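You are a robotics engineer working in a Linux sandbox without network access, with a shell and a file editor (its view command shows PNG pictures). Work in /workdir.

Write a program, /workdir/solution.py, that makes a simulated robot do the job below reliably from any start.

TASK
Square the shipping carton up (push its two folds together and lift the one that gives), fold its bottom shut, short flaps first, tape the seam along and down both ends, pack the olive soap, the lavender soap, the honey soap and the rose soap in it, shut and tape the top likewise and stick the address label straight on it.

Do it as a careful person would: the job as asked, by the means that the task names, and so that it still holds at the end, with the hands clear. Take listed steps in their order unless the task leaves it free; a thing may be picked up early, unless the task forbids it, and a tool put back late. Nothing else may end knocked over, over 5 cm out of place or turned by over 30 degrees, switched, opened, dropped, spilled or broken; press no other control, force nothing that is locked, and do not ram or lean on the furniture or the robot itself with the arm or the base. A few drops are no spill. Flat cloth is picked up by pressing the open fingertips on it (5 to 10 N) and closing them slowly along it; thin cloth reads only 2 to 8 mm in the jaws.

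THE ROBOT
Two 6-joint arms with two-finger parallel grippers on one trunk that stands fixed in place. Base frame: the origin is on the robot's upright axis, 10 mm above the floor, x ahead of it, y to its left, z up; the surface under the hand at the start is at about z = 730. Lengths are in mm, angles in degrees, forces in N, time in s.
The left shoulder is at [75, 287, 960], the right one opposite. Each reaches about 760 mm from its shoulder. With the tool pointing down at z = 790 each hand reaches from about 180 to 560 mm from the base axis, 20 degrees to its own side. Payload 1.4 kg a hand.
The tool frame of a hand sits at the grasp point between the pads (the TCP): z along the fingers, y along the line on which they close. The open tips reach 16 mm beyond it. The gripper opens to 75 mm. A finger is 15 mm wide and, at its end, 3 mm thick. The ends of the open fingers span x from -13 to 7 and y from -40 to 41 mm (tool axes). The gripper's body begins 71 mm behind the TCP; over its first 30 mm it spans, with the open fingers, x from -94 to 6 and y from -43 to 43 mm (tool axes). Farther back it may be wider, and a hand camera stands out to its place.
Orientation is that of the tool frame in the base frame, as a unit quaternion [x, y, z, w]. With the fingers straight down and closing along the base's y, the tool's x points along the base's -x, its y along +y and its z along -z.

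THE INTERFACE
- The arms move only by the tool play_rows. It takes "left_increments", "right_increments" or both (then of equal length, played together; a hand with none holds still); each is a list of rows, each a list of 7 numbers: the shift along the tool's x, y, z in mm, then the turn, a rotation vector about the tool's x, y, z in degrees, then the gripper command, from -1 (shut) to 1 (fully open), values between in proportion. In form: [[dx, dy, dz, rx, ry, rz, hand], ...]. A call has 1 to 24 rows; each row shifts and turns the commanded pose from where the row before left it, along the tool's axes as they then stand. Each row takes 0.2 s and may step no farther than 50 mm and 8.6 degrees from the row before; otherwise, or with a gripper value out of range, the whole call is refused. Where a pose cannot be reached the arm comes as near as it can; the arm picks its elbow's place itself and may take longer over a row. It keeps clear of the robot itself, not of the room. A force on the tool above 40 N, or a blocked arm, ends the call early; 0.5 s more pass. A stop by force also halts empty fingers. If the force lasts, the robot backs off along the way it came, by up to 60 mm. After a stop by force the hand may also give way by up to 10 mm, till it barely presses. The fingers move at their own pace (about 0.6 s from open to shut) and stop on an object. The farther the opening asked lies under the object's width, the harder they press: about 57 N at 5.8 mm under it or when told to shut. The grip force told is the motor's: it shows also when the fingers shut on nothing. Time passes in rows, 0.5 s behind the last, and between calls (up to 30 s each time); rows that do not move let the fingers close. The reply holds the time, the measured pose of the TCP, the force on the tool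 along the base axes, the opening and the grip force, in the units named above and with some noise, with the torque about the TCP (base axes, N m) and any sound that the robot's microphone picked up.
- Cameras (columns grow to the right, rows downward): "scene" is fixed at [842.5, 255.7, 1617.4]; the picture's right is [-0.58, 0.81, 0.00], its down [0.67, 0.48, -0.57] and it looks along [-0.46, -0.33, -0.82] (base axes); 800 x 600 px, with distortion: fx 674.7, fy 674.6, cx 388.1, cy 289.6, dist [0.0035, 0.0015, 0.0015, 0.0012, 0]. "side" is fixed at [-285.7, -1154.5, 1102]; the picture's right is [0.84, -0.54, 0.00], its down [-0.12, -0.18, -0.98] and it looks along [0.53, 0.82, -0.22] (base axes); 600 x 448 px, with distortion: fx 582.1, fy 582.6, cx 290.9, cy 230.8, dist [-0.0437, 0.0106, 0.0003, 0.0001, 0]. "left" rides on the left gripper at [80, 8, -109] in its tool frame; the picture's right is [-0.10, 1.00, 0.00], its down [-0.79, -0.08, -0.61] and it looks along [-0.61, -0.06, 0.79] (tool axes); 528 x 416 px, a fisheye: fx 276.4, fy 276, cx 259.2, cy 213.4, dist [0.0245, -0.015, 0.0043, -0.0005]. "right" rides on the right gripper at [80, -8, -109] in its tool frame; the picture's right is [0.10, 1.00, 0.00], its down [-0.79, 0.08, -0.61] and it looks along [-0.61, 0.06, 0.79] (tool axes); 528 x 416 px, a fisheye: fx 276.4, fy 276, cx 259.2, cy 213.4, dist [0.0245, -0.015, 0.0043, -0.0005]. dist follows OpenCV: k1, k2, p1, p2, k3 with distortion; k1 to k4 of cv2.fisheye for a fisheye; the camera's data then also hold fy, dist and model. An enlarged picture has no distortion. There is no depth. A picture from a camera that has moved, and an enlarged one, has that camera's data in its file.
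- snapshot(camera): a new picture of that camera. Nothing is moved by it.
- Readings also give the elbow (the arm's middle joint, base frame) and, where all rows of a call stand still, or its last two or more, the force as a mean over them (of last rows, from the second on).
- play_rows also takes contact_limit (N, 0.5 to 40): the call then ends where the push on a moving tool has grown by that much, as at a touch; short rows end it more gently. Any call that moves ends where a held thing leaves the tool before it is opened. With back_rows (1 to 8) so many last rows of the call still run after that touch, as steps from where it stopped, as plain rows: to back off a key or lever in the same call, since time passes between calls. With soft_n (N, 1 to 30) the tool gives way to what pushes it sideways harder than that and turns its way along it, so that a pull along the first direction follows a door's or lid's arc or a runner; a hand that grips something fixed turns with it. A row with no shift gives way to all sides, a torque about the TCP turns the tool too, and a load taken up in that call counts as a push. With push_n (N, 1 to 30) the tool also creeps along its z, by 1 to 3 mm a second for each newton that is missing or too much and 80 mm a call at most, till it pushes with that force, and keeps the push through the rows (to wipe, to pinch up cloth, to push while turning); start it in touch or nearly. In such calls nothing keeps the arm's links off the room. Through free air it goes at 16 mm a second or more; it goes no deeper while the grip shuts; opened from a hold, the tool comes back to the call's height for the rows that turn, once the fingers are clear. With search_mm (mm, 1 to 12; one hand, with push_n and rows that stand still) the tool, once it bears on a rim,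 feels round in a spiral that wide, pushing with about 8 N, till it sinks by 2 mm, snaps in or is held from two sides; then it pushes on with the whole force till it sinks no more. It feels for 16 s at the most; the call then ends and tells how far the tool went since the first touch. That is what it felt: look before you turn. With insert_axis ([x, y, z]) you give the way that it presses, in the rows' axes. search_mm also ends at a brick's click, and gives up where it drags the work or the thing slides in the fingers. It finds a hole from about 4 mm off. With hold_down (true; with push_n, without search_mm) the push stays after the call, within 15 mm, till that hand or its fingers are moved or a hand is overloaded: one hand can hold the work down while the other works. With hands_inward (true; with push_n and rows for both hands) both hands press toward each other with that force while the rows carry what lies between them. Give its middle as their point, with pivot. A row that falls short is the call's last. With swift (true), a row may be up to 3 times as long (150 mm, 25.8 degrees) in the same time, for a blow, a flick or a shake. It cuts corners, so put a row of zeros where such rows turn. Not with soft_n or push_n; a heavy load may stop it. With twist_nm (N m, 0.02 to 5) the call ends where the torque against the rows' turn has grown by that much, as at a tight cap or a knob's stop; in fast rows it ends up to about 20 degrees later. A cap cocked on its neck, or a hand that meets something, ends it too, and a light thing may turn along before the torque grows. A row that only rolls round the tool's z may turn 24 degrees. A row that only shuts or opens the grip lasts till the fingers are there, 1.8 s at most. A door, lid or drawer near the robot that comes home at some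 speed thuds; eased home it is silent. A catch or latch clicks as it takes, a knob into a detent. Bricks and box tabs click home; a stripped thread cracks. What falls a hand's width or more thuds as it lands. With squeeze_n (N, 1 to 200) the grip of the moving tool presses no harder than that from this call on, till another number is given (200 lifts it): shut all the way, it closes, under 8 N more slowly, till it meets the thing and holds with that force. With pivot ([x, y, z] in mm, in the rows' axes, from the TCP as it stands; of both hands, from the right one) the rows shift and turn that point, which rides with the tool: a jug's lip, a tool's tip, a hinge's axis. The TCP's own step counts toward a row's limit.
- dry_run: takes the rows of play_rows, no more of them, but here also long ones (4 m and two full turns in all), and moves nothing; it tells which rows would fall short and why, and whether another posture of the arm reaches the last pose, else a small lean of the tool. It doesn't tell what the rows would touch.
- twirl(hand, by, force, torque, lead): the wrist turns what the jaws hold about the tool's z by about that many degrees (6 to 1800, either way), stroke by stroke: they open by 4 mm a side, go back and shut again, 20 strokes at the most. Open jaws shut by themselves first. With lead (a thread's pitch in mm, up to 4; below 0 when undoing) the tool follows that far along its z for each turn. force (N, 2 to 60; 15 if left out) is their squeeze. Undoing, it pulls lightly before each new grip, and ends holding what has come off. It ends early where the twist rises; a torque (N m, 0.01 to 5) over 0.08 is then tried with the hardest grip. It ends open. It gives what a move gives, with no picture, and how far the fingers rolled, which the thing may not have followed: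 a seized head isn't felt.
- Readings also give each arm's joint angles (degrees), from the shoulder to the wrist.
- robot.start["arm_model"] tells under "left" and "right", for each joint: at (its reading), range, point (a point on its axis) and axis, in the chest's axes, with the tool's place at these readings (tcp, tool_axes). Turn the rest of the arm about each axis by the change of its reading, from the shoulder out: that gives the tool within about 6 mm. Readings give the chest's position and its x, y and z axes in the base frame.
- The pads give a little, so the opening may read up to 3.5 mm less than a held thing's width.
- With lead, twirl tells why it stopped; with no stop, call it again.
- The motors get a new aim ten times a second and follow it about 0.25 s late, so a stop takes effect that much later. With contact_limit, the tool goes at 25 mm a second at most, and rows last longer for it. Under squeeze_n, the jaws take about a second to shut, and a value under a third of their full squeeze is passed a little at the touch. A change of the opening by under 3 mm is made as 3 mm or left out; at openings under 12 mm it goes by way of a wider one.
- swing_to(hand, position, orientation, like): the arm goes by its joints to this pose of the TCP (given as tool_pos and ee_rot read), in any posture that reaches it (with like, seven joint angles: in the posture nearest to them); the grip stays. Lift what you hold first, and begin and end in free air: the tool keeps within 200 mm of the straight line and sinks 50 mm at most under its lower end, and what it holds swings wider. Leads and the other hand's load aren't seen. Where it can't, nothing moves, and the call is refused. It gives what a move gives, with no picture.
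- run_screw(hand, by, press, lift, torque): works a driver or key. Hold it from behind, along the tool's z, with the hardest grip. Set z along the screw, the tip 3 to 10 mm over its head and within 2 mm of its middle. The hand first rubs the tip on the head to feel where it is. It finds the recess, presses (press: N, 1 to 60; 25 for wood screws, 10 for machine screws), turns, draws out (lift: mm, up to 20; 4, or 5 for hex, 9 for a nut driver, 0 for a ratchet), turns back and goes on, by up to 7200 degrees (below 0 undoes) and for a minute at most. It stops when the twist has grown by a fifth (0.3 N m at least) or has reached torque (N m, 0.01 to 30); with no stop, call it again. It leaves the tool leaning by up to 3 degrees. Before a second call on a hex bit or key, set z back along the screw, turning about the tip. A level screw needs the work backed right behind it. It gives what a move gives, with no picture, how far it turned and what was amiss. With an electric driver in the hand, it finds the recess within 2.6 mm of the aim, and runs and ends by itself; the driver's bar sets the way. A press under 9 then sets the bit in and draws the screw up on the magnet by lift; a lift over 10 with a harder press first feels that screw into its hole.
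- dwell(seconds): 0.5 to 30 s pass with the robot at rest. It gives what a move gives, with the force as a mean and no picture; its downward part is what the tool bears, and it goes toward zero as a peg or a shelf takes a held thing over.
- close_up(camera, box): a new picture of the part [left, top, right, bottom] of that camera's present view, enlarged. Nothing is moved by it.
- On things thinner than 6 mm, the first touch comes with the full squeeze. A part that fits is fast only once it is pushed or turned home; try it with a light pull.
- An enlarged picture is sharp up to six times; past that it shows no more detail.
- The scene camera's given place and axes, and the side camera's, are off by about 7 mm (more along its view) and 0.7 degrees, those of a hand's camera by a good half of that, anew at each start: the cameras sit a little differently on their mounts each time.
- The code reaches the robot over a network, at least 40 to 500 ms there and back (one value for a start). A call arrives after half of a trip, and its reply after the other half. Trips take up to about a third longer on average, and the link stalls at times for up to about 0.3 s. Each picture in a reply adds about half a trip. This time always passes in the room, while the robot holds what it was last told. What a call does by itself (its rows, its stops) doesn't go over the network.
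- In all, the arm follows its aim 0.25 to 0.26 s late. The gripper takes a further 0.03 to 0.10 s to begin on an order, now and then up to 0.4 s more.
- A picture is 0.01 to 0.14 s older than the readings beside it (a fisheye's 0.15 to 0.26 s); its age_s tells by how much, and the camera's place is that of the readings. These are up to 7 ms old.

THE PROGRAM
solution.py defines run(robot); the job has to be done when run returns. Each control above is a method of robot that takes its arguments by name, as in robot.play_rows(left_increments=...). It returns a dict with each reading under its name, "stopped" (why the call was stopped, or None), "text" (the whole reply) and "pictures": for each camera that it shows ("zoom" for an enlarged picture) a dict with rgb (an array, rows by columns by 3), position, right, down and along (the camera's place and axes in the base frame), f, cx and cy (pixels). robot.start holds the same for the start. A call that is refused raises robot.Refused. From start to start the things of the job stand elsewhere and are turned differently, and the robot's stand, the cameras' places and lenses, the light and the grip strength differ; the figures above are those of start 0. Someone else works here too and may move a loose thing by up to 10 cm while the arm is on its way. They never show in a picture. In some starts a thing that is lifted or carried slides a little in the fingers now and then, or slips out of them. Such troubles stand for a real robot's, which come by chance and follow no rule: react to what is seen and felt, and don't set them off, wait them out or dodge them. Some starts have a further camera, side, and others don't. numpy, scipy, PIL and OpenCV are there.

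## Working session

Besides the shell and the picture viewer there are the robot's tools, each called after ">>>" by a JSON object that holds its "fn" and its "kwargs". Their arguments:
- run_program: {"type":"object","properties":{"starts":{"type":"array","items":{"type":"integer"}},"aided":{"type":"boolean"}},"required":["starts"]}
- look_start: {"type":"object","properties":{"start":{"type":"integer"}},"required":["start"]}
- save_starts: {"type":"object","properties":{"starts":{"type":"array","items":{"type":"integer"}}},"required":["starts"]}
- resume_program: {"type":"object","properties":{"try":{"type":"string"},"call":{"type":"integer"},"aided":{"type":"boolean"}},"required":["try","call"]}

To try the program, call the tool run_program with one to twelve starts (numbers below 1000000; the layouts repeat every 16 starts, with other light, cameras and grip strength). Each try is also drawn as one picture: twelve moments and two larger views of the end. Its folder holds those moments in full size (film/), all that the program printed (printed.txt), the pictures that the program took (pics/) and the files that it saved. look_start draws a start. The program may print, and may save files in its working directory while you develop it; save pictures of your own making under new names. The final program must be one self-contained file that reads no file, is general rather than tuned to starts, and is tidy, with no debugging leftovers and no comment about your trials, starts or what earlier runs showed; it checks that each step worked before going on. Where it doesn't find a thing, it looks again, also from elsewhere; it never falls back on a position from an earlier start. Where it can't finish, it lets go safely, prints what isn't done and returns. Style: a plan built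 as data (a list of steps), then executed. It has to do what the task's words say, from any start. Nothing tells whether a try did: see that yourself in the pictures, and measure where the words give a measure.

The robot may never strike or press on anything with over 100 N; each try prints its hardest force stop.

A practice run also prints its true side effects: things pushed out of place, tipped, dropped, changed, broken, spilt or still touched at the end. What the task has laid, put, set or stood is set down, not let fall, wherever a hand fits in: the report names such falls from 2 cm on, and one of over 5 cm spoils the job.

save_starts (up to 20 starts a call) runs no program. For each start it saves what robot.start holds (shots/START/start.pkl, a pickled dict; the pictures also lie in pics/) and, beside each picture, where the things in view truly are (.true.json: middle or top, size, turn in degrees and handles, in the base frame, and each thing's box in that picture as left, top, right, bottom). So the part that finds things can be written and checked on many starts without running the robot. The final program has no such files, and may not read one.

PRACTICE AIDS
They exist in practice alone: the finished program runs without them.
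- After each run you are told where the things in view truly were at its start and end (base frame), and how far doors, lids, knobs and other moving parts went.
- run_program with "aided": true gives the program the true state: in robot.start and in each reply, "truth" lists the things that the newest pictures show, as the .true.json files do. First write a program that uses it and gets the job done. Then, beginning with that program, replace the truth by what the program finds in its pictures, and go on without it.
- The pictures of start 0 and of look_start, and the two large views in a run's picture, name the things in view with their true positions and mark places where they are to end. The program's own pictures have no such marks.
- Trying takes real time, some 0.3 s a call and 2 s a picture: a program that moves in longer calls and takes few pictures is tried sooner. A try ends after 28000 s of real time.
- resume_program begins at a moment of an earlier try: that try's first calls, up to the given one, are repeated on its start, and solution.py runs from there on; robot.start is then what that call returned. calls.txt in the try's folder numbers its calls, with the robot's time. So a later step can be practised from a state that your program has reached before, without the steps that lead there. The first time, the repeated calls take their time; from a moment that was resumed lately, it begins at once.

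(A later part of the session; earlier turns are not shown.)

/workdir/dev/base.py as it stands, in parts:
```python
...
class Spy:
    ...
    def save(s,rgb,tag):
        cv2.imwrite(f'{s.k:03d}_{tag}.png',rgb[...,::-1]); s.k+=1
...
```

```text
truly, at the end (base frame, mm): shipping carton middle [494.0, -163.0, 783.0], turned -53.0 degrees; olive soap middle [477.0, -243.0, 759.0], turned -52.0 degrees; shipping carton inside top [432.0, -209.0, 743.0], turned -53.0 degrees; lavender soap middle [417.0, -154.0, 759.0], turned 127.0 degrees; honey soap middle [483.0, -242.0, 792.0], turned -52.0 degrees; rose soap middle [411.0, -163.0, 792.0], turned 125.0 degrees; address label middle [385.0, -207.0, 830.0], turned -142.0 degrees; shipping carton back top flap middle [405.0, -238.0, 828.0], turned to 90.2 degrees (shut 90.0, open 0.0); shipping carton back wall middle [375.0, -260.0, 783.0], turned to 92.6 degrees (shut 90.0, open 0.0); shipping carton left top flap middle [391.0, -152.0, 824.0], turned to 89.9 degrees (shut 90.0, open 0.0); shipping carton right top flap middle [477.0, -272.0, 824.0], turned to 89.9 degrees (shut 90.0, open 0.0); shipping carton front top flap middle [463.0, -186.0, 828.0], turned to 90.2 degrees (shut 90.0, open 0.0); shipping carton left wall middle [367.0, -122.0, 783.0], turned to 87.4 degrees (shut 90.0, open 0.0); shipping carton back bottom flap middle [405.0, -238.0, 737.0], turned to 90.0 degrees (shut 90.0, open 0.0); shipping carton right wall middle [501.0, -301.0, 783.0], turned to 87.4 degrees (shut 90.0, open 0.0); shipping carton left bottom flap middle [391.0, -152.0, 741.0], turned to 89.7 degrees (shut 90.0, open 0.0)
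truly, parts that move: shipping carton left bottom flap turns from 90 (shut) to 0 (open) degrees: 0 at the start, 0 to 130.5 on the way, 89.7 at the end; shipping carton left wall turns from 90 (shut) to 0 (open) degrees: 2 at the start, 2 to 135 on the way, 87.4 at the end; shipping carton front bottom flap turns from 90 (shut) to 0 (open) degrees: 0 at the start, -2 to 90.3 on the way, 90 at the end; shipping carton left top flap turns from 90 (shut) to 0 (open) degrees: 0 at the start, 0 to 101 on the way, 89.9 at the end; shipping carton front top flap turns from 90 (shut) to 0 (open) degrees: 0 at the start, -1.6 to 90.3 on the way, 90.2 at the end; shipping carton back bottom flap turns from 90 (shut) to 0 (open) degrees: 0 at the start, -5.5 to 90.3 on the way, 90 at the end; shipping carton back wall turns from 90 (shut) to 0 (open) degrees: 178 at the start, 45 to 178 on the way, 92.6 at the end; shipping carton back top flap turns from 90 (shut) to 0 (open) degrees: 0 at the start, -2 to 90.3 on the way, 90.2 at the end
The carton is packed, taped and labelled.

start 274: the program ran to its end; ended at 1149 s after 648 calls; force stops 0; side effects: none; picture: runs/113_start274/film.png
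truly, at the start (base frame, mm): shipping carton middle [495.0, -113.0, 732.0], turned -82.0 degrees; olive soap middle [378.0, 62.0, 747.0], turned 11.0 degrees; shipping carton inside top [456.0, -119.0, 809.0], turned -82.0 degrees; lavender soap middle [336.0, 229.0, 747.0], turned -124.0 degrees; honey soap middle [502.0, 80.0, 747.0], turned 4.0 degrees; rose soap middle [489.0, 169.0, 747.0], turned 10.0 degrees; address label middle [604.0, 130.0, 806.0], turned -82.0 degrees; shipping carton left bottom flap middle [411.0, -90.0, 739.0], turned to 0.0 degrees (shut 90.0, open 0.0); shipping carton front bottom flap middle [412.0, -125.0, 732.0], turned to 0.0 degrees (shut 90.0, open 0.0); shipping carton left wall middle [490.0, -78.0, 739.0], turned to 2.0 degrees (shut 90.0, open 0.0); shipping carton back bottom flap middle [434.0, -274.0, 742.0], turned to 0.0 degrees (shut 90.0, open 0.0); shipping carton right bottom flap middle [443.0, -308.0, 735.0], turned to -0.0 degrees (shut 90.0, open 0.0); shipping carton back wall middle [517.0, -261.0, 742.0], turned to 178.0 degrees (shut 90.0, open 0.0); shipping carton left top flap middle [569.0, -67.0, 739.0], turned to 0.0 degrees (shut 90.0, open 0.0); shipping carton front top flap middle [578.0, -101.0, 732.0], turned to 0.0 degrees (shut 90.0, open 0.0); shipping carton right wall middle [522.0, -296.0, 735.0], turned to 2.0 degrees (shut 90.0, open 0.0)
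truly, at the end (base frame, mm): shipping carton middle [538.0, -106.0, 778.0], turned -51.0 degrees; olive soap middle [525.0, -188.0, 754.0], turned -52.0 degrees; shipping carton inside top [478.0, -154.0, 738.0], turned -51.0 degrees; lavender soap middle [450.0, -110.0, 754.0], turned -49.0 degrees; honey soap middle [514.0, -198.0, 787.0], turned 129.0 degrees; rose soap middle [452.0, -114.0, 787.0], turned 131.0 degrees; address label middle [425.0, -161.0, 826.0], turned -141.0 degrees; shipping carton back top flap middle [450.0, -181.0, 824.0], turned to 90.2 degrees (shut 90.0, open 0.0); shipping carton back wall middle [421.0, -205.0, 778.0], turned to 91.1 degrees (shut 90.0, open 0.0); shipping carton left top flap middle [433.0, -98.0, 820.0], turned to 89.9 degrees (shut 90.0, open 0.0); shipping carton right top flap middle [525.0, -213.0, 820.0], turned to 89.9 degrees (shut 90.0, open 0.0); shipping carton front top flap middle [508.0, -130.0, 824.0], turned to 90.2 degrees (shut 90.0, open 0.0); shipping carton back bottom flap middle [450.0, -181.0, 732.0], turned to 90.0 degrees (shut 90.0, open 0.0); shipping carton left wall middle [408.0, -69.0, 778.0], turned to 88.9 degrees (shut 90.0, open 0.0); shipping carton right wall middle [550.0, -242.0, 778.0], turned to 88.9 degrees (shut 90.0, open 0.0); shipping carton left bottom flap middle [433.0, -98.0, 736.0], turned to 89.7 degrees (shut 90.0, open 0.0)
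truly, parts that move: shipping carton left bottom flap turns from 90 (shut) to 0 (open) degrees: 0 at the start, 0 to 127.5 on the way, 89.7 at the end; shipping carton front bottom flap turns from 90 (shut) to 0 (open) degrees: 0 at the start, -1.9 to 90.3 on the way, 90 at the end; shipping carton left wall turns from 90 (shut) to 0 (open) degrees: 2 at the start, 2 to 134.4 on the way, 88.9 at the end; shipping carton back bottom flap turns from 90 (shut) to 0 (open) degrees: 0 at the start, -3.6 to 90.3 on the way, 90 at the end; shipping carton right bottom flap turns from 90 (shut) to 0 (open) degrees: -0 at the start, -0 to 124.8 on the way, 89.7 at the end; shipping carton back wall turns from 90 (shut) to 0 (open) degrees: 178 at the start, 45.6 to 178 on the way, 91.1 at the end; shipping carton left top flap turns from 90 (shut) to 0 (open) degrees: 0 at the start, 0 to 100.9 on the way, 89.9 at the end; shipping carton front top flap turns from 90 (shut) to 0 (open) degrees: 0 at the start, -1.5 to 90.3 on the way, 90.2 at the end
Could not move the soaps out of the way: stopped in row 5 (left hand): the held thing left the tool; the commanded pose is now the measured one
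The carton is packed, taped and labelled.

start 275: the program ran to its end; ended at 1240 s after 684 calls; force stops 0; side effects: none; picture: runs/113_start275/film.png
truly, at the start (base frame, mm): olive soap middle [543.0, 121.0, 763.0], turned 179.0 degrees; shipping carton inside top [476.0, -257.0, 825.0], turned -105.0 degrees; lavender soap middle [307.0, -134.0, 763.0], turned -113.0 degrees; honey soap middle [420.0, -49.0, 763.0], turned 175.0 degrees; rose soap middle [399.0, 103.0, 763.0], turned 24.0 degrees; address label middle [560.0, -14.0, 821.0], turned -110.0 degrees; shipping carton left bottom flap middle [446.0, -213.0, 755.0], turned to 0.0 degrees (shut 90.0, open 0.0); shipping carton front bottom flap middle [434.0, -245.0, 748.0], turned to 0.0 degrees (shut 90.0, open 0.0); shipping carton left wall middle [524.0, -233.0, 755.0], turned to 2.0 degrees (shut 90.0, open 0.0); shipping carton back bottom flap middle [395.0, -390.0, 757.0], turned to 0.0 degrees (shut 90.0, open 0.0); shipping carton right bottom flap middle [389.0, -425.0, 751.0], turned to -0.0 degrees (shut 90.0, open 0.0); shipping carton back wall middle [476.0, -412.0, 757.0], turned to 178.0 degrees (shut 90.0, open 0.0); shipping carton left top flap middle [601.0, -254.0, 755.0], turned to 0.0 degrees (shut 90.0, open 0.0); shipping carton front top flap middle [595.0, -289.0, 748.0], turned to 0.0 degrees (shut 90.0, open 0.0); shipping carton right wall middle [466.0, -446.0, 751.0], turned to 2.0 degrees (shut 90.0, open 0.0); label feeder middle [595.0, -27.0, 784.0], turned -110.0 degrees
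truly, at the end (base frame, mm): shipping carton middle [509.0, -137.0, 794.0], turned -54.0 degrees; olive soap middle [496.0, -219.0, 770.0], turned 128.0 degrees; shipping carton inside top [447.0, -182.0, 754.0], turned -54.0 degrees; lavender soap middle [433.0, -130.0, 770.0], turned 128.0 degrees; honey soap middle [498.0, -220.0, 803.0], turned 126.0 degrees; rose soap middle [434.0, -133.0, 803.0], turned -52.0 degrees; address label middle [402.0, -185.0, 841.0], turned -144.0 degrees; shipping carton back top flap middle [420.0, -210.0, 839.0], turned to 90.2 degrees (shut 90.0, open 0.0); shipping carton back wall middle [389.0, -232.0, 794.0], turned to 92.6 degrees (shut 90.0, open 0.0); shipping carton right top flap middle [491.0, -245.0, 836.0], turned to 89.9 degrees (shut 90.0, open 0.0); shipping carton left top flap middle [407.0, -124.0, 836.0], turned to 89.9 degrees (shut 90.0, open 0.0); shipping carton front top flap middle [478.0, -159.0, 839.0], turned to 90.2 degrees (shut 90.0, open 0.0); shipping carton back bottom flap middle [420.0, -210.0, 748.0], turned to 90.0 degrees (shut 90.0, open 0.0); shipping carton right wall middle [515.0, -275.0, 794.0], turned to 87.4 degrees (shut 90.0, open 0.0); shipping carton left wall middle [383.0, -94.0, 794.0], turned to 87.4 degrees (shut 90.0, open 0.0); shipping carton right bottom flap middle [491.0, -245.0, 752.0], turned to 89.7 degrees (shut 90.0, open 0.0)
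truly, parts that move: shipping carton left bottom flap turns from 90 (shut) to 0 (open) degrees: 0 at the start, 0 to 114.4 on the way, 89.7 at the end; shipping carton front bottom flap turns from 90 (shut) to 0 (open) degrees: 0 at the start, -1.8 to 90.3 on the way, 90 at the end; shipping carton left wall turns from 90 (shut) to 0 (open) degrees: 2 at the start, 2 to 134.3 on the way, 87.4 at the end; shipping carton back bottom flap turns from 90 (shut) to 0 (open) degrees: 0 at the start, -6.4 to 90.3 on the way, 90 at the end; shipping carton right bottom flap turns from 90 (shut) to 0 (open) degrees: -0 at the start, -0 to 126.4 on the way, 89.7 at the end; shipping carton back wall turns from 90 (shut) to 0 (open) degrees: 178 at the start, 45.7 to 178 on the way, 92.6 at the end; shipping carton left top flap turns from 90 (shut) to 0 (open) degrees: 0 at the start, 0 to 101 on the way, 89.9 at the end; shipping carton front top flap turns from 90 (shut) to 0 (open) degrees: 0 at the start, -1.3 to 90.3 on the way, 90.2 at the end
Could not pack soap 1 of 4: stopped in row 3 (left hand): the held thing left the tool; the commanded pose is now the measured one
The carton is packed, taped and labelled.

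start 276: the program ran to its end; ended at 1136 s after 629 calls; force stops 0; side effects: none; picture: runs/113_start276/film.png
truly, at the start (base frame, mm): shipping carton middle [359.0, -79.0, 732.0], turned -89.0 degrees; olive soap middle [266.0, 109.0, 746.0], turned 4.0 degrees; shipping carton inside top [320.0, -80.0, 808.0], turned -89.0 degrees; lavender soap middle [244.0, 250.0, 746.0], turned -32.0 degrees; honey soap middle [393.0, 88.0, 746.0], turned 168.0 degrees; rose soap middle [474.0, 269.0, 746.0], turned 86.0 degrees; address label middle [498.0, 149.0, 805.0], turned -89.0 degrees; shipping carton left bottom flap middle [279.0, -45.0, 738.0], turned to 0.0 degrees (shut 90.0, open 0.0); shipping carton front bottom flap middle [276.0, -80.0, 732.0], turned to 0.0 degrees (shut 90.0, open 0.0); shipping carton left wall middle [359.0, -44.0, 738.0], turned to 2.0 degrees (shut 90.0, open 0.0); shipping carton left top flap middle [439.0, -42.0, 738.0], turned to 0.0 degrees (shut 90.0, open 0.0); shipping carton back bottom flap middle [279.0, -230.0, 741.0], turned to 0.0 degrees (shut 90.0, open 0.0); shipping carton front top flap middle [443.0, -77.0, 732.0], turned to 0.0 degrees (shut 90.0, open 0.0); shipping carton back wall middle [362.0, -229.0, 741.0], turned to 178.0 degrees (shut 90.0, open 0.0); shipping carton right bottom flap middle [283.0, -265.0, 734.0], turned to -0.0 degrees (shut 90.0, open 0.0); shipping carton right wall middle [363.0, -264.0, 734.0], turned to 2.0 degrees (shut 90.0, open 0.0)
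truly, at the end (base frame, mm): shipping carton middle [494.0, -156.0, 777.0], turned -53.0 degrees; olive soap middle [477.0, -239.0, 754.0], turned 129.0 degrees; shipping carton inside top [433.0, -202.0, 738.0], turned -53.0 degrees; lavender soap middle [417.0, -149.0, 754.0], turned -55.0 degrees; honey soap middle [486.0, -241.0, 787.0], turned -52.0 degrees; rose soap middle [414.0, -158.0, 787.0], turned -52.0 degrees; address label middle [449.0, -160.0, 825.0], turned -142.0 degrees; shipping carton back top flap middle [406.0, -231.0, 823.0], turned to 90.2 degrees (shut 90.0, open 0.0); shipping carton back wall middle [375.0, -254.0, 777.0], turned to 92.6 degrees (shut 90.0, open 0.0); shipping carton left top flap middle [392.0, -145.0, 819.0], turned to 89.9 degrees (shut 90.0, open 0.0); shipping carton right top flap middle [478.0, -265.0, 819.0], turned to 89.9 degrees (shut 90.0, open 0.0); shipping carton front top flap middle [464.0, -179.0, 823.0], turned to 90.2 degrees (shut 90.0, open 0.0); shipping carton left wall middle [367.0, -116.0, 777.0], turned to 87.4 degrees (shut 90.0, open 0.0); shipping carton right wall middle [502.0, -295.0, 777.0], turned to 87.4 degrees (shut 90.0, open 0.0); shipping carton back bottom flap middle [406.0, -231.0, 732.0], turned to 90.0 degrees (shut 90.0, open 0.0); shipping carton left bottom flap middle [392.0, -145.0, 735.0], turned to 89.7 degrees (shut 90.0, open 0.0)
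truly, parts that move: shipping carton left bottom flap turns from 90 (shut) to 0 (open) degrees: 0 at the start, 0 to 124.8 on the way, 89.7 at the end; shipping carton front bottom flap turns from 90 (shut) to 0 (open) degrees: 0 at the start, -1.8 to 90.3 on the way, 90 at the end; shipping carton left wall turns from 90 (shut) to 0 (open) degrees: 2 at the start, 2 to 135 on the way, 87.4 at the end; shipping carton left top flap turns from 90 (shut) to 0 (open) degrees: 0 at the start, 0 to 101 on the way, 89.9 at the end; shipping carton back bottom flap turns from 90 (shut) to 0 (open) degrees: 0 at the start, -6 to 90.3 on the way, 90 at the end; shipping carton front top flap turns from 90 (shut) to 0 (open) degrees: 0 at the start, -1.9 to 90.3 on the way, 90.2 at the end; shipping carton back wall turns from 90 (shut) to 0 (open) degrees: 178 at the start, 45 to 178 on the way, 92.6 at the end; shipping carton right bottom flap turns from 90 (shut) to 0 (open) degrees: -0 at the start, -0 to 130.8 on the way, 89.7 at the end
The carton is packed, taped and labelled.

start 277: the program ran to its end; ended at 1378 s after 712 calls; force stops 0; side effects: none; picture: runs/113_start277/film.png
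truly, at the start (base frame, mm): shipping carton middle [401.0, -272.0, 733.0], turned -91.0 degrees; olive soap middle [611.0, -16.0, 747.0], turned 19.0 degrees; shipping carton inside top [361.0, -271.0, 809.0], turned -91.0 degrees; lavender soap middle [478.0, 59.0, 747.0], turned -28.0 degrees; honey soap middle [386.0, 126.0, 747.0], turned -104.0 degrees; rose soap middle [430.0, -64.0, 747.0], turned -99.0 degrees; address label middle [609.0, -186.0, 806.0], turned -88.0 degrees; shipping carton left bottom flap middle [322.0, -235.0, 739.0], turned to 0.0 degrees (shut 90.0, open 0.0); shipping carton front bottom flap middle [317.0, -270.0, 733.0], turned to 0.0 degrees (shut 90.0, open 0.0); shipping carton left wall middle [402.0, -237.0, 739.0], turned to 2.0 degrees (shut 90.0, open 0.0); shipping carton back bottom flap middle [314.0, -420.0, 742.0], turned to 0.0 degrees (shut 90.0, open 0.0); shipping carton left top flap middle [482.0, -239.0, 739.0], turned to 0.0 degrees (shut 90.0, open 0.0); shipping carton back wall middle [397.0, -422.0, 742.0], turned to 178.0 degrees (shut 90.0, open 0.0); shipping carton front top flap middle [485.0, -274.0, 733.0], turned to 0.0 degrees (shut 90.0, open 0.0); shipping carton right bottom flap middle [317.0, -455.0, 735.0], turned to -0.0 degrees (shut 90.0, open 0.0); shipping carton right wall middle [397.0, -457.0, 735.0], turned to 2.0 degrees (shut 90.0, open 0.0)
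truly, at the end (base frame, mm): shipping carton middle [462.0, -372.0, 778.0], turned -93.0 degrees; olive soap middle [404.0, -422.0, 755.0], turned 87.0 degrees; shipping carton inside top [386.0, -369.0, 739.0], turned -93.0 degrees; lavender soap middle [396.0, -316.0, 755.0], turned 91.0 degrees; honey soap middle [398.0, -427.0, 788.0], turned -93.0 degrees; rose soap middle [407.0, -311.0, 788.0], turned -90.0 degrees; address label middle [349.0, -351.0, 826.0], turned 179.0 degrees; shipping carton back top flap middle [347.0, -374.0, 824.0], turned to 90.2 degrees (shut 90.0, open 0.0); shipping carton left top flap middle [390.0, -299.0, 820.0], turned to 89.9 degrees (shut 90.0, open 0.0); shipping carton front top flap middle [424.0, -371.0, 824.0], turned to 90.2 degrees (shut 90.0, open 0.0); shipping carton back wall middle [309.0, -372.0, 778.0], turned to 92.6 degrees (shut 90.0, open 0.0); shipping carton right top flap middle [381.0, -446.0, 820.0], turned to 89.9 degrees (shut 90.0, open 0.0); shipping carton left wall middle [390.0, -261.0, 778.0], turned to 87.4 degrees (shut 90.0, open 0.0); shipping carton left bottom flap middle [390.0, -299.0, 736.0], turned to 89.7 degrees (shut 90.0, open 0.0); shipping carton back bottom flap middle [347.0, -374.0, 733.0], turned to 90.0 degrees (shut 90.0, open 0.0); shipping carton right wall middle [380.0, -484.0, 778.0], turned to 87.4 degrees (shut 90.0, open 0.0)
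truly, parts that move: shipping carton left bottom flap turns from 90 (shut) to 0 (open) degrees: 0 at the start, 0 to 113.7 on the way, 89.7 at the end; shipping carton front bottom flap turns from 90 (shut) to 0 (open) degrees: 0 at the start, -1.7 to 90.3 on the way, 90 at the end; shipping carton left wall turns from 90 (shut) to 0 (open) degrees: 2 at the start, 2 to 133.4 on the way, 87.4 at the end; shipping carton back bottom flap turns from 90 (shut) to 0 (open) degrees: 0 at the start, -6.9 to 90.3 on the way, 90 at the end; shipping carton left top flap turns from 90 (shut) to 0 (open) degrees: 0 at the start, -0.3 to 101 on the way, 89.9 at the end; shipping carton back wall turns from 90 (shut) to 0 (open) degrees: 178 at the start, 46.6 to 178 on the way, 92.6 at the end; shipping carton front top flap turns from 90 (shut) to 0 (open) degrees: 0 at the start, -4.8 to 90.3 on the way, 90.2 at the end; shipping carton right bottom flap turns from 90 (shut) to 0 (open) degrees: -0 at the start, -0 to 109.5 on the way, 89.7 at the end
The carton is packed, taped and labelled.

start 278: the program ran to its end; ended at 1256 s after 720 calls; force stops 0; side effects: none; picture: runs/113_start278/film.png
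truly, at the start (base frame, mm): shipping carton middle [485.0, -192.0, 740.0], turned -54.0 degrees; olive soap middle [400.0, 18.0, 754.0], turned 35.0 degrees; shipping carton inside top [453.0, -215.0, 816.0], turned -54.0 degrees; lavender soap middle [531.0, 23.0, 754.0], turned -22.0 degrees; honey soap middle [545.0, 197.0, 754.0], turned -164.0 degrees; rose soap middle [573.0, 100.0, 754.0], turned -12.0 degrees; address label middle [650.0, -14.0, 813.0], turned -88.0 degrees; shipping carton left bottom flap middle [400.0, -211.0, 746.0], turned to 0.0 degrees (shut 90.0, open 0.0); shipping carton left wall middle [464.0, -164.0, 746.0], turned to 2.0 degrees (shut 90.0, open 0.0); shipping carton front bottom flap middle [418.0, -242.0, 740.0], turned to 0.0 degrees (shut 90.0, open 0.0); shipping carton left top flap middle [529.0, -116.0, 746.0], turned to 0.0 degrees (shut 90.0, open 0.0); shipping carton front top flap middle [553.0, -142.0, 740.0], turned to 0.0 degrees (shut 90.0, open 0.0); shipping carton back bottom flap middle [506.0, -363.0, 749.0], turned to 0.0 degrees (shut 90.0, open 0.0); shipping carton back wall middle [574.0, -313.0, 749.0], turned to 178.0 degrees (shut 90.0, open 0.0); shipping carton right bottom flap middle [530.0, -389.0, 742.0], turned to -0.0 degrees (shut 90.0, open 0.0); shipping carton back top flap middle [641.0, -263.0, 749.0], turned to 0.0 degrees (shut 90.0, open 0.0)
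truly, at the end (base frame, mm): shipping carton middle [519.0, -166.0, 785.0], turned -52.0 degrees; olive soap middle [508.0, -245.0, 762.0], turned -52.0 degrees; shipping carton inside top [459.0, -214.0, 746.0], turned -52.0 degrees; lavender soap middle [431.0, -168.0, 762.0], turned 130.0 degrees; honey soap middle [499.0, -258.0, 795.0], turned -50.0 degrees; rose soap middle [433.0, -171.0, 795.0], turned 129.0 degrees; address label middle [413.0, -219.0, 833.0], turned -141.0 degrees; shipping carton back top flap middle [432.0, -242.0, 831.0], turned to 90.2 degrees (shut 90.0, open 0.0); shipping carton back wall middle [402.0, -266.0, 785.0], turned to 92.1 degrees (shut 90.0, open 0.0); shipping carton left top flap middle [416.0, -157.0, 827.0], turned to 89.9 degrees (shut 90.0, open 0.0); shipping carton right top flap middle [505.0, -274.0, 827.0], turned to 89.9 degrees (shut 90.0, open 0.0); shipping carton front top flap middle [489.0, -190.0, 831.0], turned to 90.2 degrees (shut 90.0, open 0.0); shipping carton left wall middle [391.0, -128.0, 785.0], turned to 87.9 degrees (shut 90.0, open 0.0); shipping carton back bottom flap middle [432.0, -242.0, 740.0], turned to 90.0 degrees (shut 90.0, open 0.0); shipping carton right wall middle [530.0, -303.0, 785.0], turned to 87.9 degrees (shut 90.0, open 0.0); shipping carton left bottom flap middle [416.0, -157.0, 743.0], turned to 89.7 degrees (shut 90.0, open 0.0)
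truly, parts that move: shipping carton left bottom flap turns from 90 (shut) to 0 (open) degrees: 0 at the start, 0 to 122.6 on the way, 89.7 at the end; shipping carton left wall turns from 90 (shut) to 0 (open) degrees: 2 at the start, 2 to 135 on the way, 87.9 at the end; shipping carton front bottom flap turns from 90 (shut) to 0 (open) degrees: 0 at the start, -1.9 to 90.3 on the way, 90 at the end; shipping carton left top flap turns from 90 (shut) to 0 (open) degrees: 0 at the start, 0 to 101 on the way, 89.9 at the end; shipping carton front top flap turns from 90 (shut) to 0 (open) degrees: 0 at the start, -1.5 to 90.3 on the way, 90.2 at the end; shipping carton back bottom flap turns from 90 (shut) to 0 (open) degrees: 0 at the start, -4.5 to 90.3 on the way, 90 at the end; shipping carton back wall turns from 90 (shut) to 0 (open) degrees: 178 at the start, 45 to 178 on the way, 92.1 at the end; shipping carton right bottom flap turns from 90 (shut) to 0 (open) degrees: -0 at the start, -0 to 127.6 on the way, 89.7 at the end
The carton is packed, taped and labelled.

start 279: the program ran to its end; ended at 1152 s after 638 calls; force stops 0; side effects: none; picture: runs/113_start279/film.png
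truly, at the start (base frame, mm): shipping carton middle [412.0, -76.0, 738.0], turned -89.0 degrees; olive soap middle [323.0, 152.0, 753.0], turned 177.0 degrees; shipping carton inside top [372.0, -76.0, 815.0], turned -89.0 degrees; lavender soap middle [348.0, 287.0, 753.0], turned -26.0 degrees; honey soap middle [444.0, 115.0, 753.0], turned -3.0 degrees; rose soap middle [493.0, 283.0, 753.0], turned -161.0 degrees; address label middle [551.0, 151.0, 812.0], turned -89.0 degrees; shipping carton left bottom flap middle [331.0, -42.0, 745.0], turned to 0.0 degrees (shut 90.0, open 0.0); shipping carton front bottom flap middle [328.0, -77.0, 738.0], turned to 0.0 degrees (shut 90.0, open 0.0); shipping carton left wall middle [411.0, -41.0, 745.0], turned to 2.0 degrees (shut 90.0, open 0.0); shipping carton back bottom flap middle [330.0, -227.0, 748.0], turned to 0.0 degrees (shut 90.0, open 0.0); shipping carton left top flap middle [491.0, -39.0, 745.0], turned to 0.0 degrees (shut 90.0, open 0.0); shipping carton front top flap middle [496.0, -74.0, 738.0], turned to 0.0 degrees (shut 90.0, open 0.0); shipping carton back wall middle [414.0, -226.0, 748.0], turned to 178.0 degrees (shut 90.0, open 0.0); shipping carton right bottom flap middle [335.0, -262.0, 741.0], turned to -0.0 degrees (shut 90.0, open 0.0); shipping carton right wall middle [415.0, -261.0, 741.0], turned to 2.0 degrees (shut 90.0, open 0.0)
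truly, at the end (base frame, mm): shipping carton middle [490.0, -143.0, 784.0], turned -52.0 degrees; olive soap middle [481.0, -226.0, 760.0], turned -52.0 degrees; shipping carton inside top [430.0, -191.0, 744.0], turned -52.0 degrees; lavender soap middle [412.0, -139.0, 760.0], turned -51.0 degrees; honey soap middle [478.0, -225.0, 793.0], turned -52.0 degrees; rose soap middle [410.0, -146.0, 793.0], turned 130.0 degrees; address label middle [443.0, -147.0, 832.0], turned -140.0 degrees; shipping carton back top flap middle [404.0, -220.0, 830.0], turned to 90.2 degrees (shut 90.0, open 0.0); shipping carton back wall middle [374.0, -243.0, 784.0], turned to 92.6 degrees (shut 90.0, open 0.0); shipping carton right top flap middle [476.0, -252.0, 826.0], turned to 89.9 degrees (shut 90.0, open 0.0); shipping carton left top flap middle [387.0, -134.0, 826.0], turned to 89.9 degrees (shut 90.0, open 0.0); shipping carton front top flap middle [460.0, -167.0, 830.0], turned to 90.2 degrees (shut 90.0, open 0.0); shipping carton right wall middle [501.0, -281.0, 784.0], turned to 87.4 degrees (shut 90.0, open 0.0); shipping carton back bottom flap middle [404.0, -220.0, 738.0], turned to 90.0 degrees (shut 90.0, open 0.0); shipping carton left wall middle [362.0, -106.0, 784.0], turned to 87.4 degrees (shut 90.0, open 0.0); shipping carton right bottom flap middle [476.0, -252.0, 742.0], turned to 89.7 degrees (shut 90.0, open 0.0)
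truly, parts that move: shipping carton left bottom flap turns from 90 (shut) to 0 (open) degrees: 0 at the start, 0 to 118.8 on the way, 89.7 at the end; shipping carton front bottom flap turns from 90 (shut) to 0 (open) degrees: 0 at the start, -1.8 to 90.3 on the way, 90 at the end; shipping carton left wall turns from 90 (shut) to 0 (open) degrees: 2 at the start, 2 to 134.8 on the way, 87.4 at the end; shipping carton back bottom flap turns from 90 (shut) to 0 (open) degrees: 0 at the start, -5.9 to 90.3 on the way, 90 at the end; shipping carton left top flap turns from 90 (shut) to 0 (open) degrees: 0 at the start, 0 to 101 on the way, 89.9 at the end; shipping carton front top flap turns from 90 (shut) to 0 (open) degrees: 0 at the start, -1.3 to 90.3 on the way, 90.2 at the end; shipping carton back wall turns from 90 (shut) to 0 (open) degrees: 178 at the start, 45.2 to 178 on the way, 92.6 at the end; shipping carton right bottom flap turns from 90 (shut) to 0 (open) degrees: -0 at the start, -0 to 130.4 on the way, 89.7 at the end
Could not pack soap 4 of 4: stopped in row 3 (left hand): the held thing left the tool; the commanded pose is now the measured one
The carton is packed, taped and labelled.
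```

```bash
cd /workdir && ls runs/113_start271/film; ls runs/113_start271/pics | grep png | tr '\n' ' '; cat dev/mont.py; python3 - <<'E'
from PIL import Image
import glob
for f in sorted(glob.glob('runs/113_start271/film/*.png')): print(f,Image.open(f).size)
E
```

```text
00_0s.png
01_35s.png
02_107s.png
03_156s.png
04_217s.png
05_309s.png
06_474s.png
07_655s.png
08_812s.png
09_958s.png
10_1185s.png
11_1376s.png
000_left.png 000_right.png 000_scene.png 000_side.png 001_left.png 002_right.png 006_left.png 007_right.png 010_left.png 012_right.png 015_left.png 016_right.png 020_left.png 022_right.png 025_left.png 026_right.png 030_left.png 031_right.png 035_left.png 036_right.png 040_left.png 041_right.png 045_left.png 046_right.png 050_left.png 051_right.png 055_left.png 056_right.png 060_left.png 061_right.png 064_left.png 066_right.png 069_left.png 071_right.png 075_right.png 080_left.png 094_right.png 099_left.png 113_left.png 117_left.png 129_right.png 134_left.png 147_right.png 163_right.png 178_right.png 209_left.png 218_right.png 226_right.png 241_right.png 255_left.png 267_right.png 278_right.png 293_right.png 304_left.png 309_right.png 312_right.png 316_right.png 325_right.png 346_right.png 349_right.png 355_right.png 360_right.png 363_right.png 367_left.png 380_right.png 383_right.png 397_left.png 412_right.png 416_right.png 430_right.png 433_left.png 437_left.png 449_left.png 453_left.png 456_left.png 468_left.png 471_left.png 474_left.png 488_left.png 491_left.png 494_left.png 506_left.png 521_right.png 531_right.png 534_right.png 546_right.png 561_right.png 571_left.png 575_right.png 578_right.png 582_right.png 591_right.png 611_right.png 615_right.png 621_right.png 625_right.png 628_right.png 632_left.png 635_right.png 648_left.png 660_right.png 682_right.png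 698_right.png 701_right.png import sys
from PIL import Image, ImageDraw
def mont(out, files, cols=2, w=800):
    ims=[Image.open(f).convert('RGB') for f in files]
    h=int(w*max(i.size[1]/i.size[0] for i in ims))
    rows=(len(ims)+cols-1)//cols
    W=Image.new('RGB',(w*cols,h*rows))
    for i,im in enumerate(ims):
        im=im.resize((w,int(w*im.size[1]/im.size[0])),Image.LANCZOS)
        ImageDraw.Draw(im).text((3,3),files[i].split('/')[-1],fill=(255,255,0))
        W.paste(im,((i%cols)*w,(i//cols)*h))
    W.save(out)
if __name__=='__main__':
    mont(sys.argv[1],sys.argv[4:],int(sys.argv[2]),int(sys.argv[3]))
runs/113_start271/film/00_0s.png (640, 400)
runs/113_start271/film/01_35s.png (640, 400)
runs/113_start271/film/02_107s.png (640, 400)
runs/113_start271/film/03_156s.png (640, 400)
runs/113_start271/film/04_217s.png (640, 400)
runs/113_start271/film/05_309s.png (640, 400)
runs/113_start271/film/06_474s.png (640, 400)
runs/113_start271/film/07_655s.png (640, 400)
runs/113_start271/film/08_812s.png (640, 400)
runs/113_start271/film/09_958s.png (640, 400)
runs/113_start271/film/10_1185s.png (640, 400)
runs/113_start271/film/11_1376s.png (640, 400)
```

View /workdir/runs/113_start271/film.png

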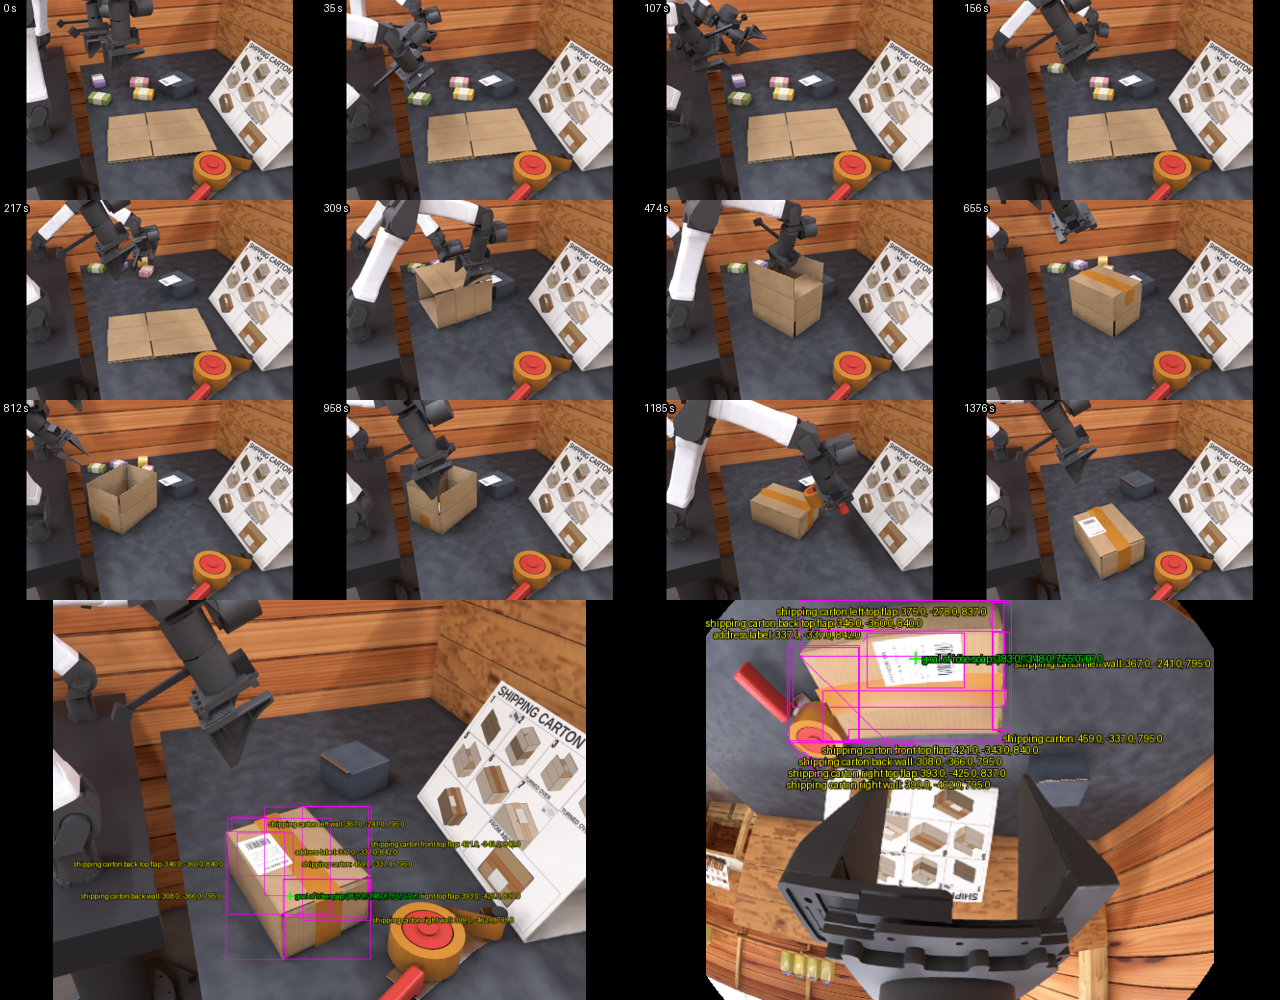

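```bash
cd /workdir && python3 dev/mont.py dev/m1.png 4 400 runs/113_start271/pics/{449,468,488,506}_left.png && python3 - <<'E'
from PIL import Image, ImageDraw
import glob
fs=sorted(glob.glob('runs/113_start*/film/11_*.png'))
W=Image.new('RGB',(4*450,3*338))
for i,f in enumerate(fs):
    im=Image.open(f).convert('RGB').crop((54,0,586,400)).resize((450,338),Image.LANCZOS)
    ImageDraw.Draw(im).text((3,3),f.split('/')[1],fill=(255,255,0)); W.paste(im,(i%4*450,i//4*338))
W.save('dev/m2.png')
E
```

```text
(no output)
```

View /workdir/dev/m1.png

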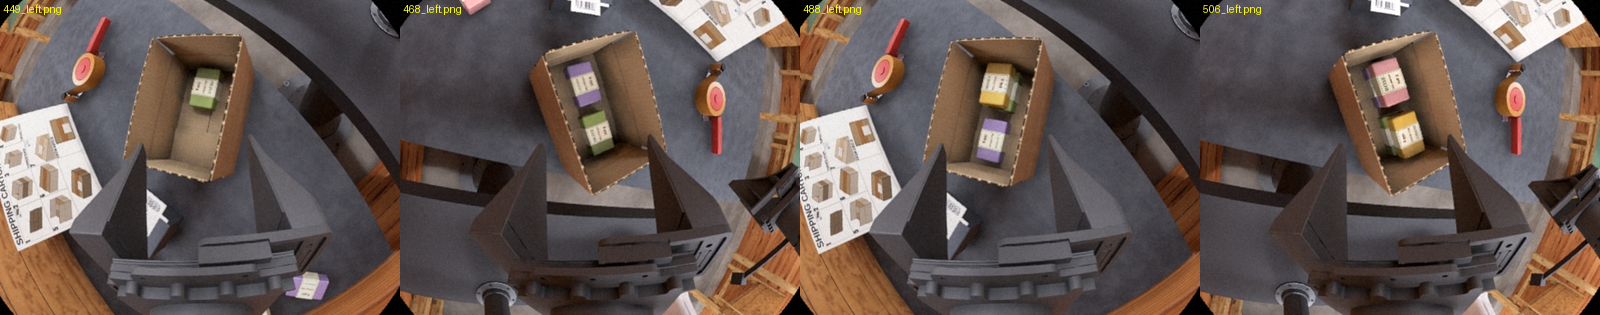

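View /workdir/dev/m2.png

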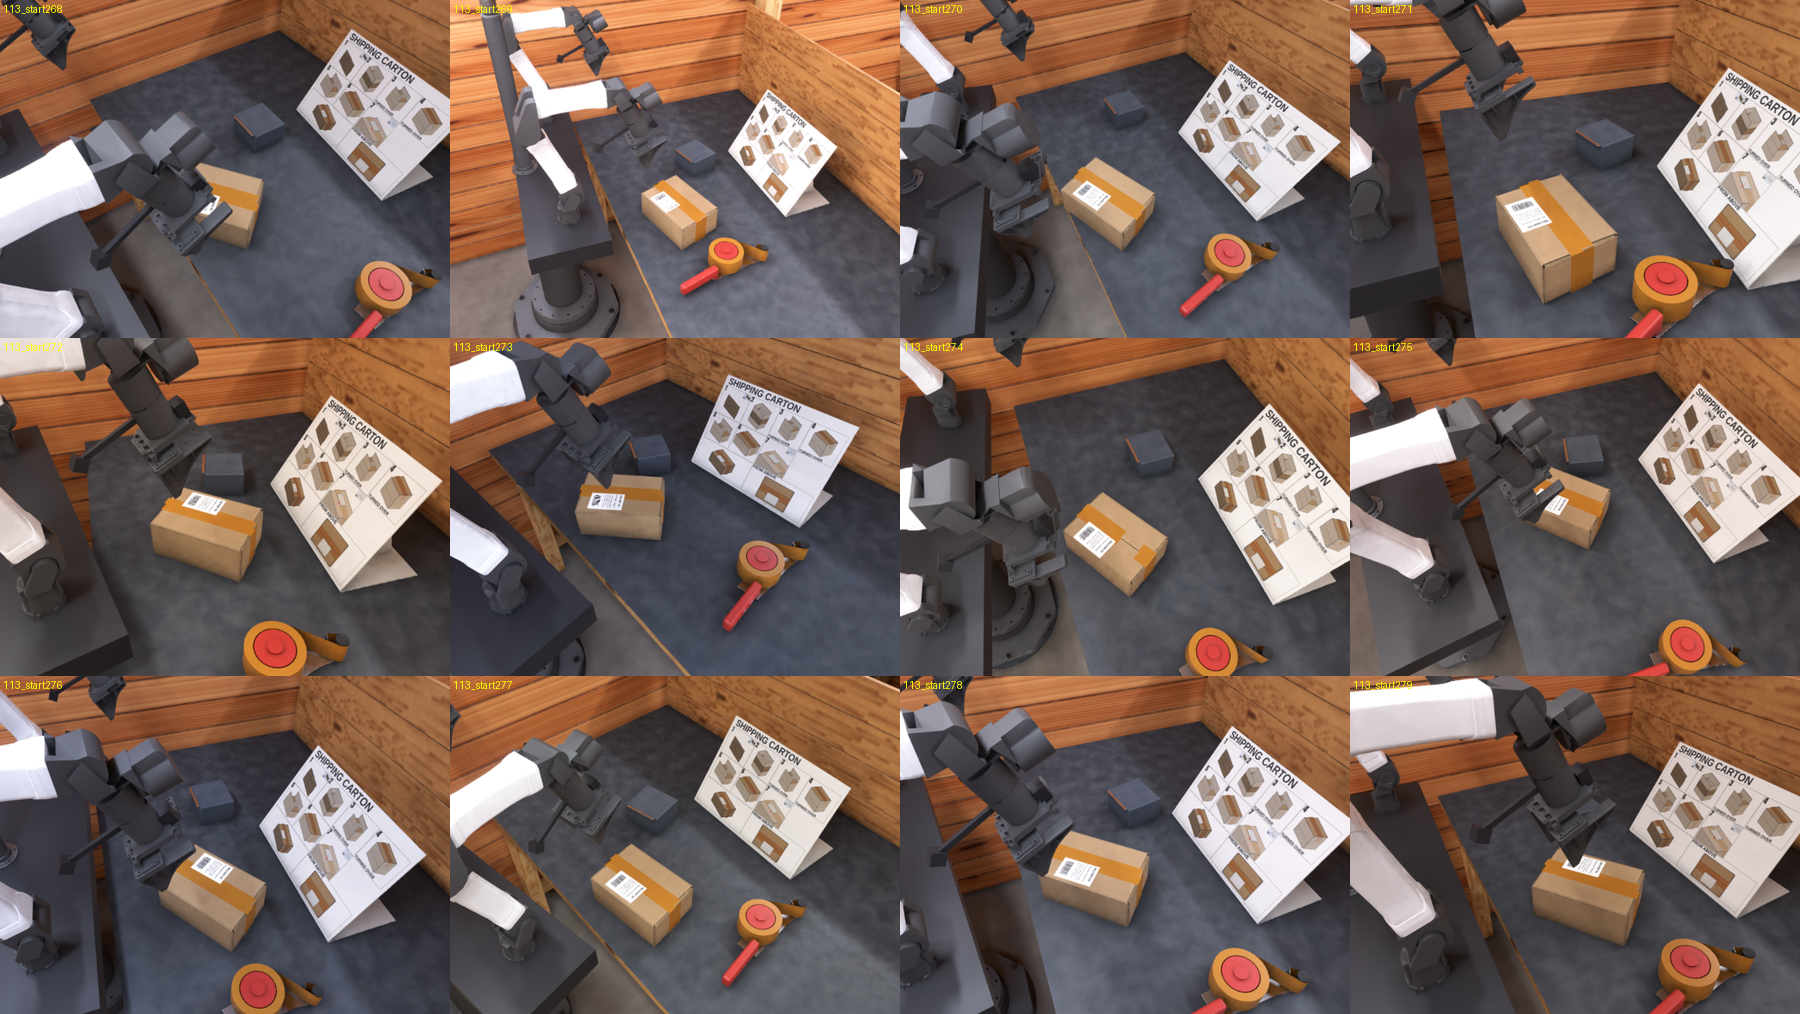

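```bash
cd /workdir && ls runs/113_start274/film; ls runs/113_start274/pics | grep png | tail -22 | tr '\n' ' '; python3 - <<'E'
from PIL import Image, ImageDraw
import glob
f=sorted(glob.glob('runs/113_start274/film/11_*.png'))[0]
Image.open(f).crop((220,160,400,320)).resize((900,800),Image.LANCZOS).save('dev/m1.png')
E
python3 dev/mont.py dev/m2.png 4 450 $(ls runs/113_start274/pics/*.png | tail -12); cat src/g_tape.py
```

```text
00_0s.png
01_37s.png
02_103s.png
03_147s.png
04_208s.png
05_295s.png
06_367s.png
07_508s.png
08_697s.png
09_864s.png
10_1008s.png
11_1149s.png
550_right.png 560_left.png 565_right.png 569_right.png 573_right.png 581_right.png 602_right.png 605_right.png 611_right.png 615_right.png 620_left.png 623_right.png 626_left.png 629_right.png 632_left.png 635_left.png 646_right.png 668_right.png 684_right.png 687_right.png 691_right.png 699_right.png 

# ---------------------------------------------------------------- taping

OVER, BESIDE = 12, 126  # where the roller's middle is as it touches the carton's top or its end
DOWN_END = (12, 20, 28)  # how far below the top the tape is looked for
STROKE = ((BESIDE + 25, -55, -15), (BESIDE, -12, -15), (104, OVER, 5), (10, OVER, 15), (-40, OVER, 35), (-90, OVER, 52),
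          (-BESIDE, 0, 55), (-BESIDE, -55, 55), (-BESIDE - 40, -55, 15))  # the roller's x and z, the gun's pitch
BRACES = np.array([touching(vec(x, 58, 5), rotv(Z * way) @ rotv(Y * -tilt) @ down(roll))
                   for x, tilt, way, roll in product((-85, -70, -55, -40), (45, 55, 65), range(-45, -19, 5), (0, 15, 30, 45))])


def gun_at(top, stops):
    """The gun with its roller over the seam, set to be drawn toward -x; at pitch 0 its handle is upright."""
    return np.expand_dims(top, -3) @ np.array([touching(vec(x, 0, z), rotv(Y * -pitch) @ axes(-Y, X), ROLLER)
                                               for x, z, pitch in stops])


def stroke_marks(rig, tops, without=()):
    """How easily cartons with these tops are taped."""
    guns, room = gun_at(tops, STROKE), Room(rig.table, rig.solids("carton", "gun", *without))
    clear = (distance(carried(guns, GUN_BALLS[:, :3]), room.solids) - GUN_BALLS[:, 3]).min((1, 2))
    return np.minimum(room.ease("right", guns @ GUN_GRASP, 22), clear)


def brace_way(rig, top, margin, without=()):
    """The left hand's way onto the carton's corner, beside the gun as it goes down the end."""
    ending = gun_at(top, STROKE[3:-1])
    taping = sweep("right", [*ending, *gun_at(top, [(-BESIDE - 9, -10, 55), STROKE[-1]])] @ GUN_GRASP, 22, margin=margin)
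    guns = [solid for gun in ending for solid in moved(GUN, gun)]
    room = Room(rig.table, rig.solids("carton", *without) + guns, taping, -20 * Z)
    return room.choose("left", [shift(0, 0, 40) @ top, top] @ BRACES[:, None], "the carton's corner",
                       dislike=7 * BRACES[:, 2, 2] - BRACES[:, 0, 3] / 10)


def rehearse_tape(rig, box, rim, without=(), margin=12):
    top = box @ shift(0, 0, rim + 4)
    check(stroke_marks(rig, top[None], without)[0] > (1 if without else -6), "there is no room to draw the tape gun along")
    brace_way(rig, top, margin, without)


def tape(job):
    """Lay tape up one end, along the seam and down the other end, and cut it; the left hand keeps the carton shut."""
    rig, left, right, site = job.rig, job.rig["left"], job.rig["right"], job.sites["work"]
    if job.taped == job.rim:
        with suppress(Trouble):
            return check_tape(job)
    shove_box(job, site, lambda: rehearse_tape(rig, job.box, job.rim, (), 12 if remoteness([job.box], site)[0] > 14 else 6))
    take_gun(job)
    top = job.box @ shift(0, 0, job.rim + 4)
    along = top[:3, 0]

    def draw(stops, force=(0, 0, 0), speed=50):
        rig.move({"right": gun_at(top, stops) @ inv(right.held)}, speed=speed,
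                 push={"right": (vec(*force), apply(right.held, ROLLER))})
        log_roller(job, top, stops)

    brace = brace_way(rig, top, 6)
    hold = [top @ touching(vec(-80, 0, up), rotv(Y * -40) @ axes(-Z, Y)) for up in (60, 30, 0)]
    left.opening = 64
    rig.travel("left", hold[0])
    rig.move({"left": hold[1:2 + (job.taped == job.rim)]}, speed=50)
    force = 0
    for most in (14, 22, 22):
        force = min(most, force + 29 - left.force[2])
        rig.move({"left": hold[2]}, speed=40, push={"left": (-force * Z, TIP)})
    log('   hold', round(force), I(left.force))
    job.note_box(flaps=(90, 90, 90, 90))
    rig.travel("right", gun_at(top, STROKE)[0] @ inv(right.held))
    check(see_held_gun(job), "the tape gun has slid in the fingers")
    draw([(BESIDE, -55, -15)])
    draw([(BESIDE, -55, -15), (BESIDE, -12, -15)], -4 * along, 40)
    draw([(BESIDE - 3, -10, -15), (BESIDE - 5, 4, -10), (110, 10, 0)])
    draw([(104, OVER, 5), (10, OVER, 15)], -6 * Z)
    job.taped = job.rim
    rig.ease_off("left")
    rig.move({"left": pose(-40 * along) @ hold[0]})
    left.opening = 0
    rig.travel("left", brace[0])
    rig.move({"left": brace[1]}, speed=50)
    rig.move({"left": brace[1]}, push={"left": (-20 * Z, TIP)})
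    log('   brace', I(apply(inv(top) @ brace[1], TIP)), I(apply(inv(top) @ left.pose, TIP)), I(left.force @ top[:3, :3]))
    draw([(-40, OVER, 35), (-90, OVER, 52), (-102, OVER, 53)], -6 * Z)
    draw([(-112, OVER, 54), (-BESIDE - 6, 6, 55), (-BESIDE - 9, -16, 55)])
    draw([(-BESIDE, -16, 55), (-BESIDE, -55, 55)], 4 * along, 40)
    log('   brace', I(apply(inv(top) @ left.pose, TIP)), I(left.force @ top[:3, :3]))
    draw([(-BESIDE, -55, 30)], 2 * along)
    draw([(-BESIDE - 40, -55, 15)])
    rig.ease_off("left")
    rig.move({"left": brace[0]})
    job.free("left")
    draw([(-BESIDE - 40, 40, 15)], speed=120)
    put_gun_down(job)
    check_tape(job)


def taped_share(views, face, along):
    """The share of a line on one of the carton's faces that some view shows more orange than the card on both sides."""
    points, more = apply(face, grid(along, (-50, -8, 8, 50), 0)), np.full(len(along), -np.inf)
    for view in views:
        orange = view.sample(points, cv2.blur(view.tints[0] + view.tints[1], (3, 3)))
        clear = view.sample(points, view.clear).min(1) > 0.9
        more = np.maximum(more, np.where(clear, orange[:, 1:3].min(1) - orange[:, ::3].mean(1), -np.inf))
    if len(views) and more.min() < 0.2: log('  orange', I(100 * more[np.isfinite(more)]))
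    return np.sum(more > 0.1) / max(np.isfinite(more).sum(), 1)


def shows_tape(job, views, sides, face, along, **sight):
    """Whether tape lies along a line. Glare takes its colour away, so it is also looked at from elsewhere."""
    while len(views) < 4 and taped_share(views, face, along) < 0.85:
        views.append(job.watch(sides, apply(face, [(along[0], -50, 0), (along[-1], 50, 0)]), earlier=views, **sight))
        record(job, 'tape', views[-1:], end=face)
    return taped_share(views, face, along) > 0.6


def end_face(way):
    """One of the carton's ends, from the middle of its shut top: x leads down it and z out of it."""
    return turn(Z, way) @ shift(114, 0, 0) @ turn(Y, 90)


def check_tape(job):
    job.flaps = [90] * 4
    views = job.see_carton(["right"])
    top = job.box @ shift(0, 0, job.rim + 4)
    check(shows_tape(job, views, SIDES, top, range(-100, 101, 20)), "the tape does not cover the seam")
    for side, way in (("right", 0), ("left", 180)):
        end = top @ end_face(way)
        check(shows_tape(job, [], [side], end, DOWN_END, steep=35, far=260, toward=end[:3, 2]), "the tape does not go down an end")
```

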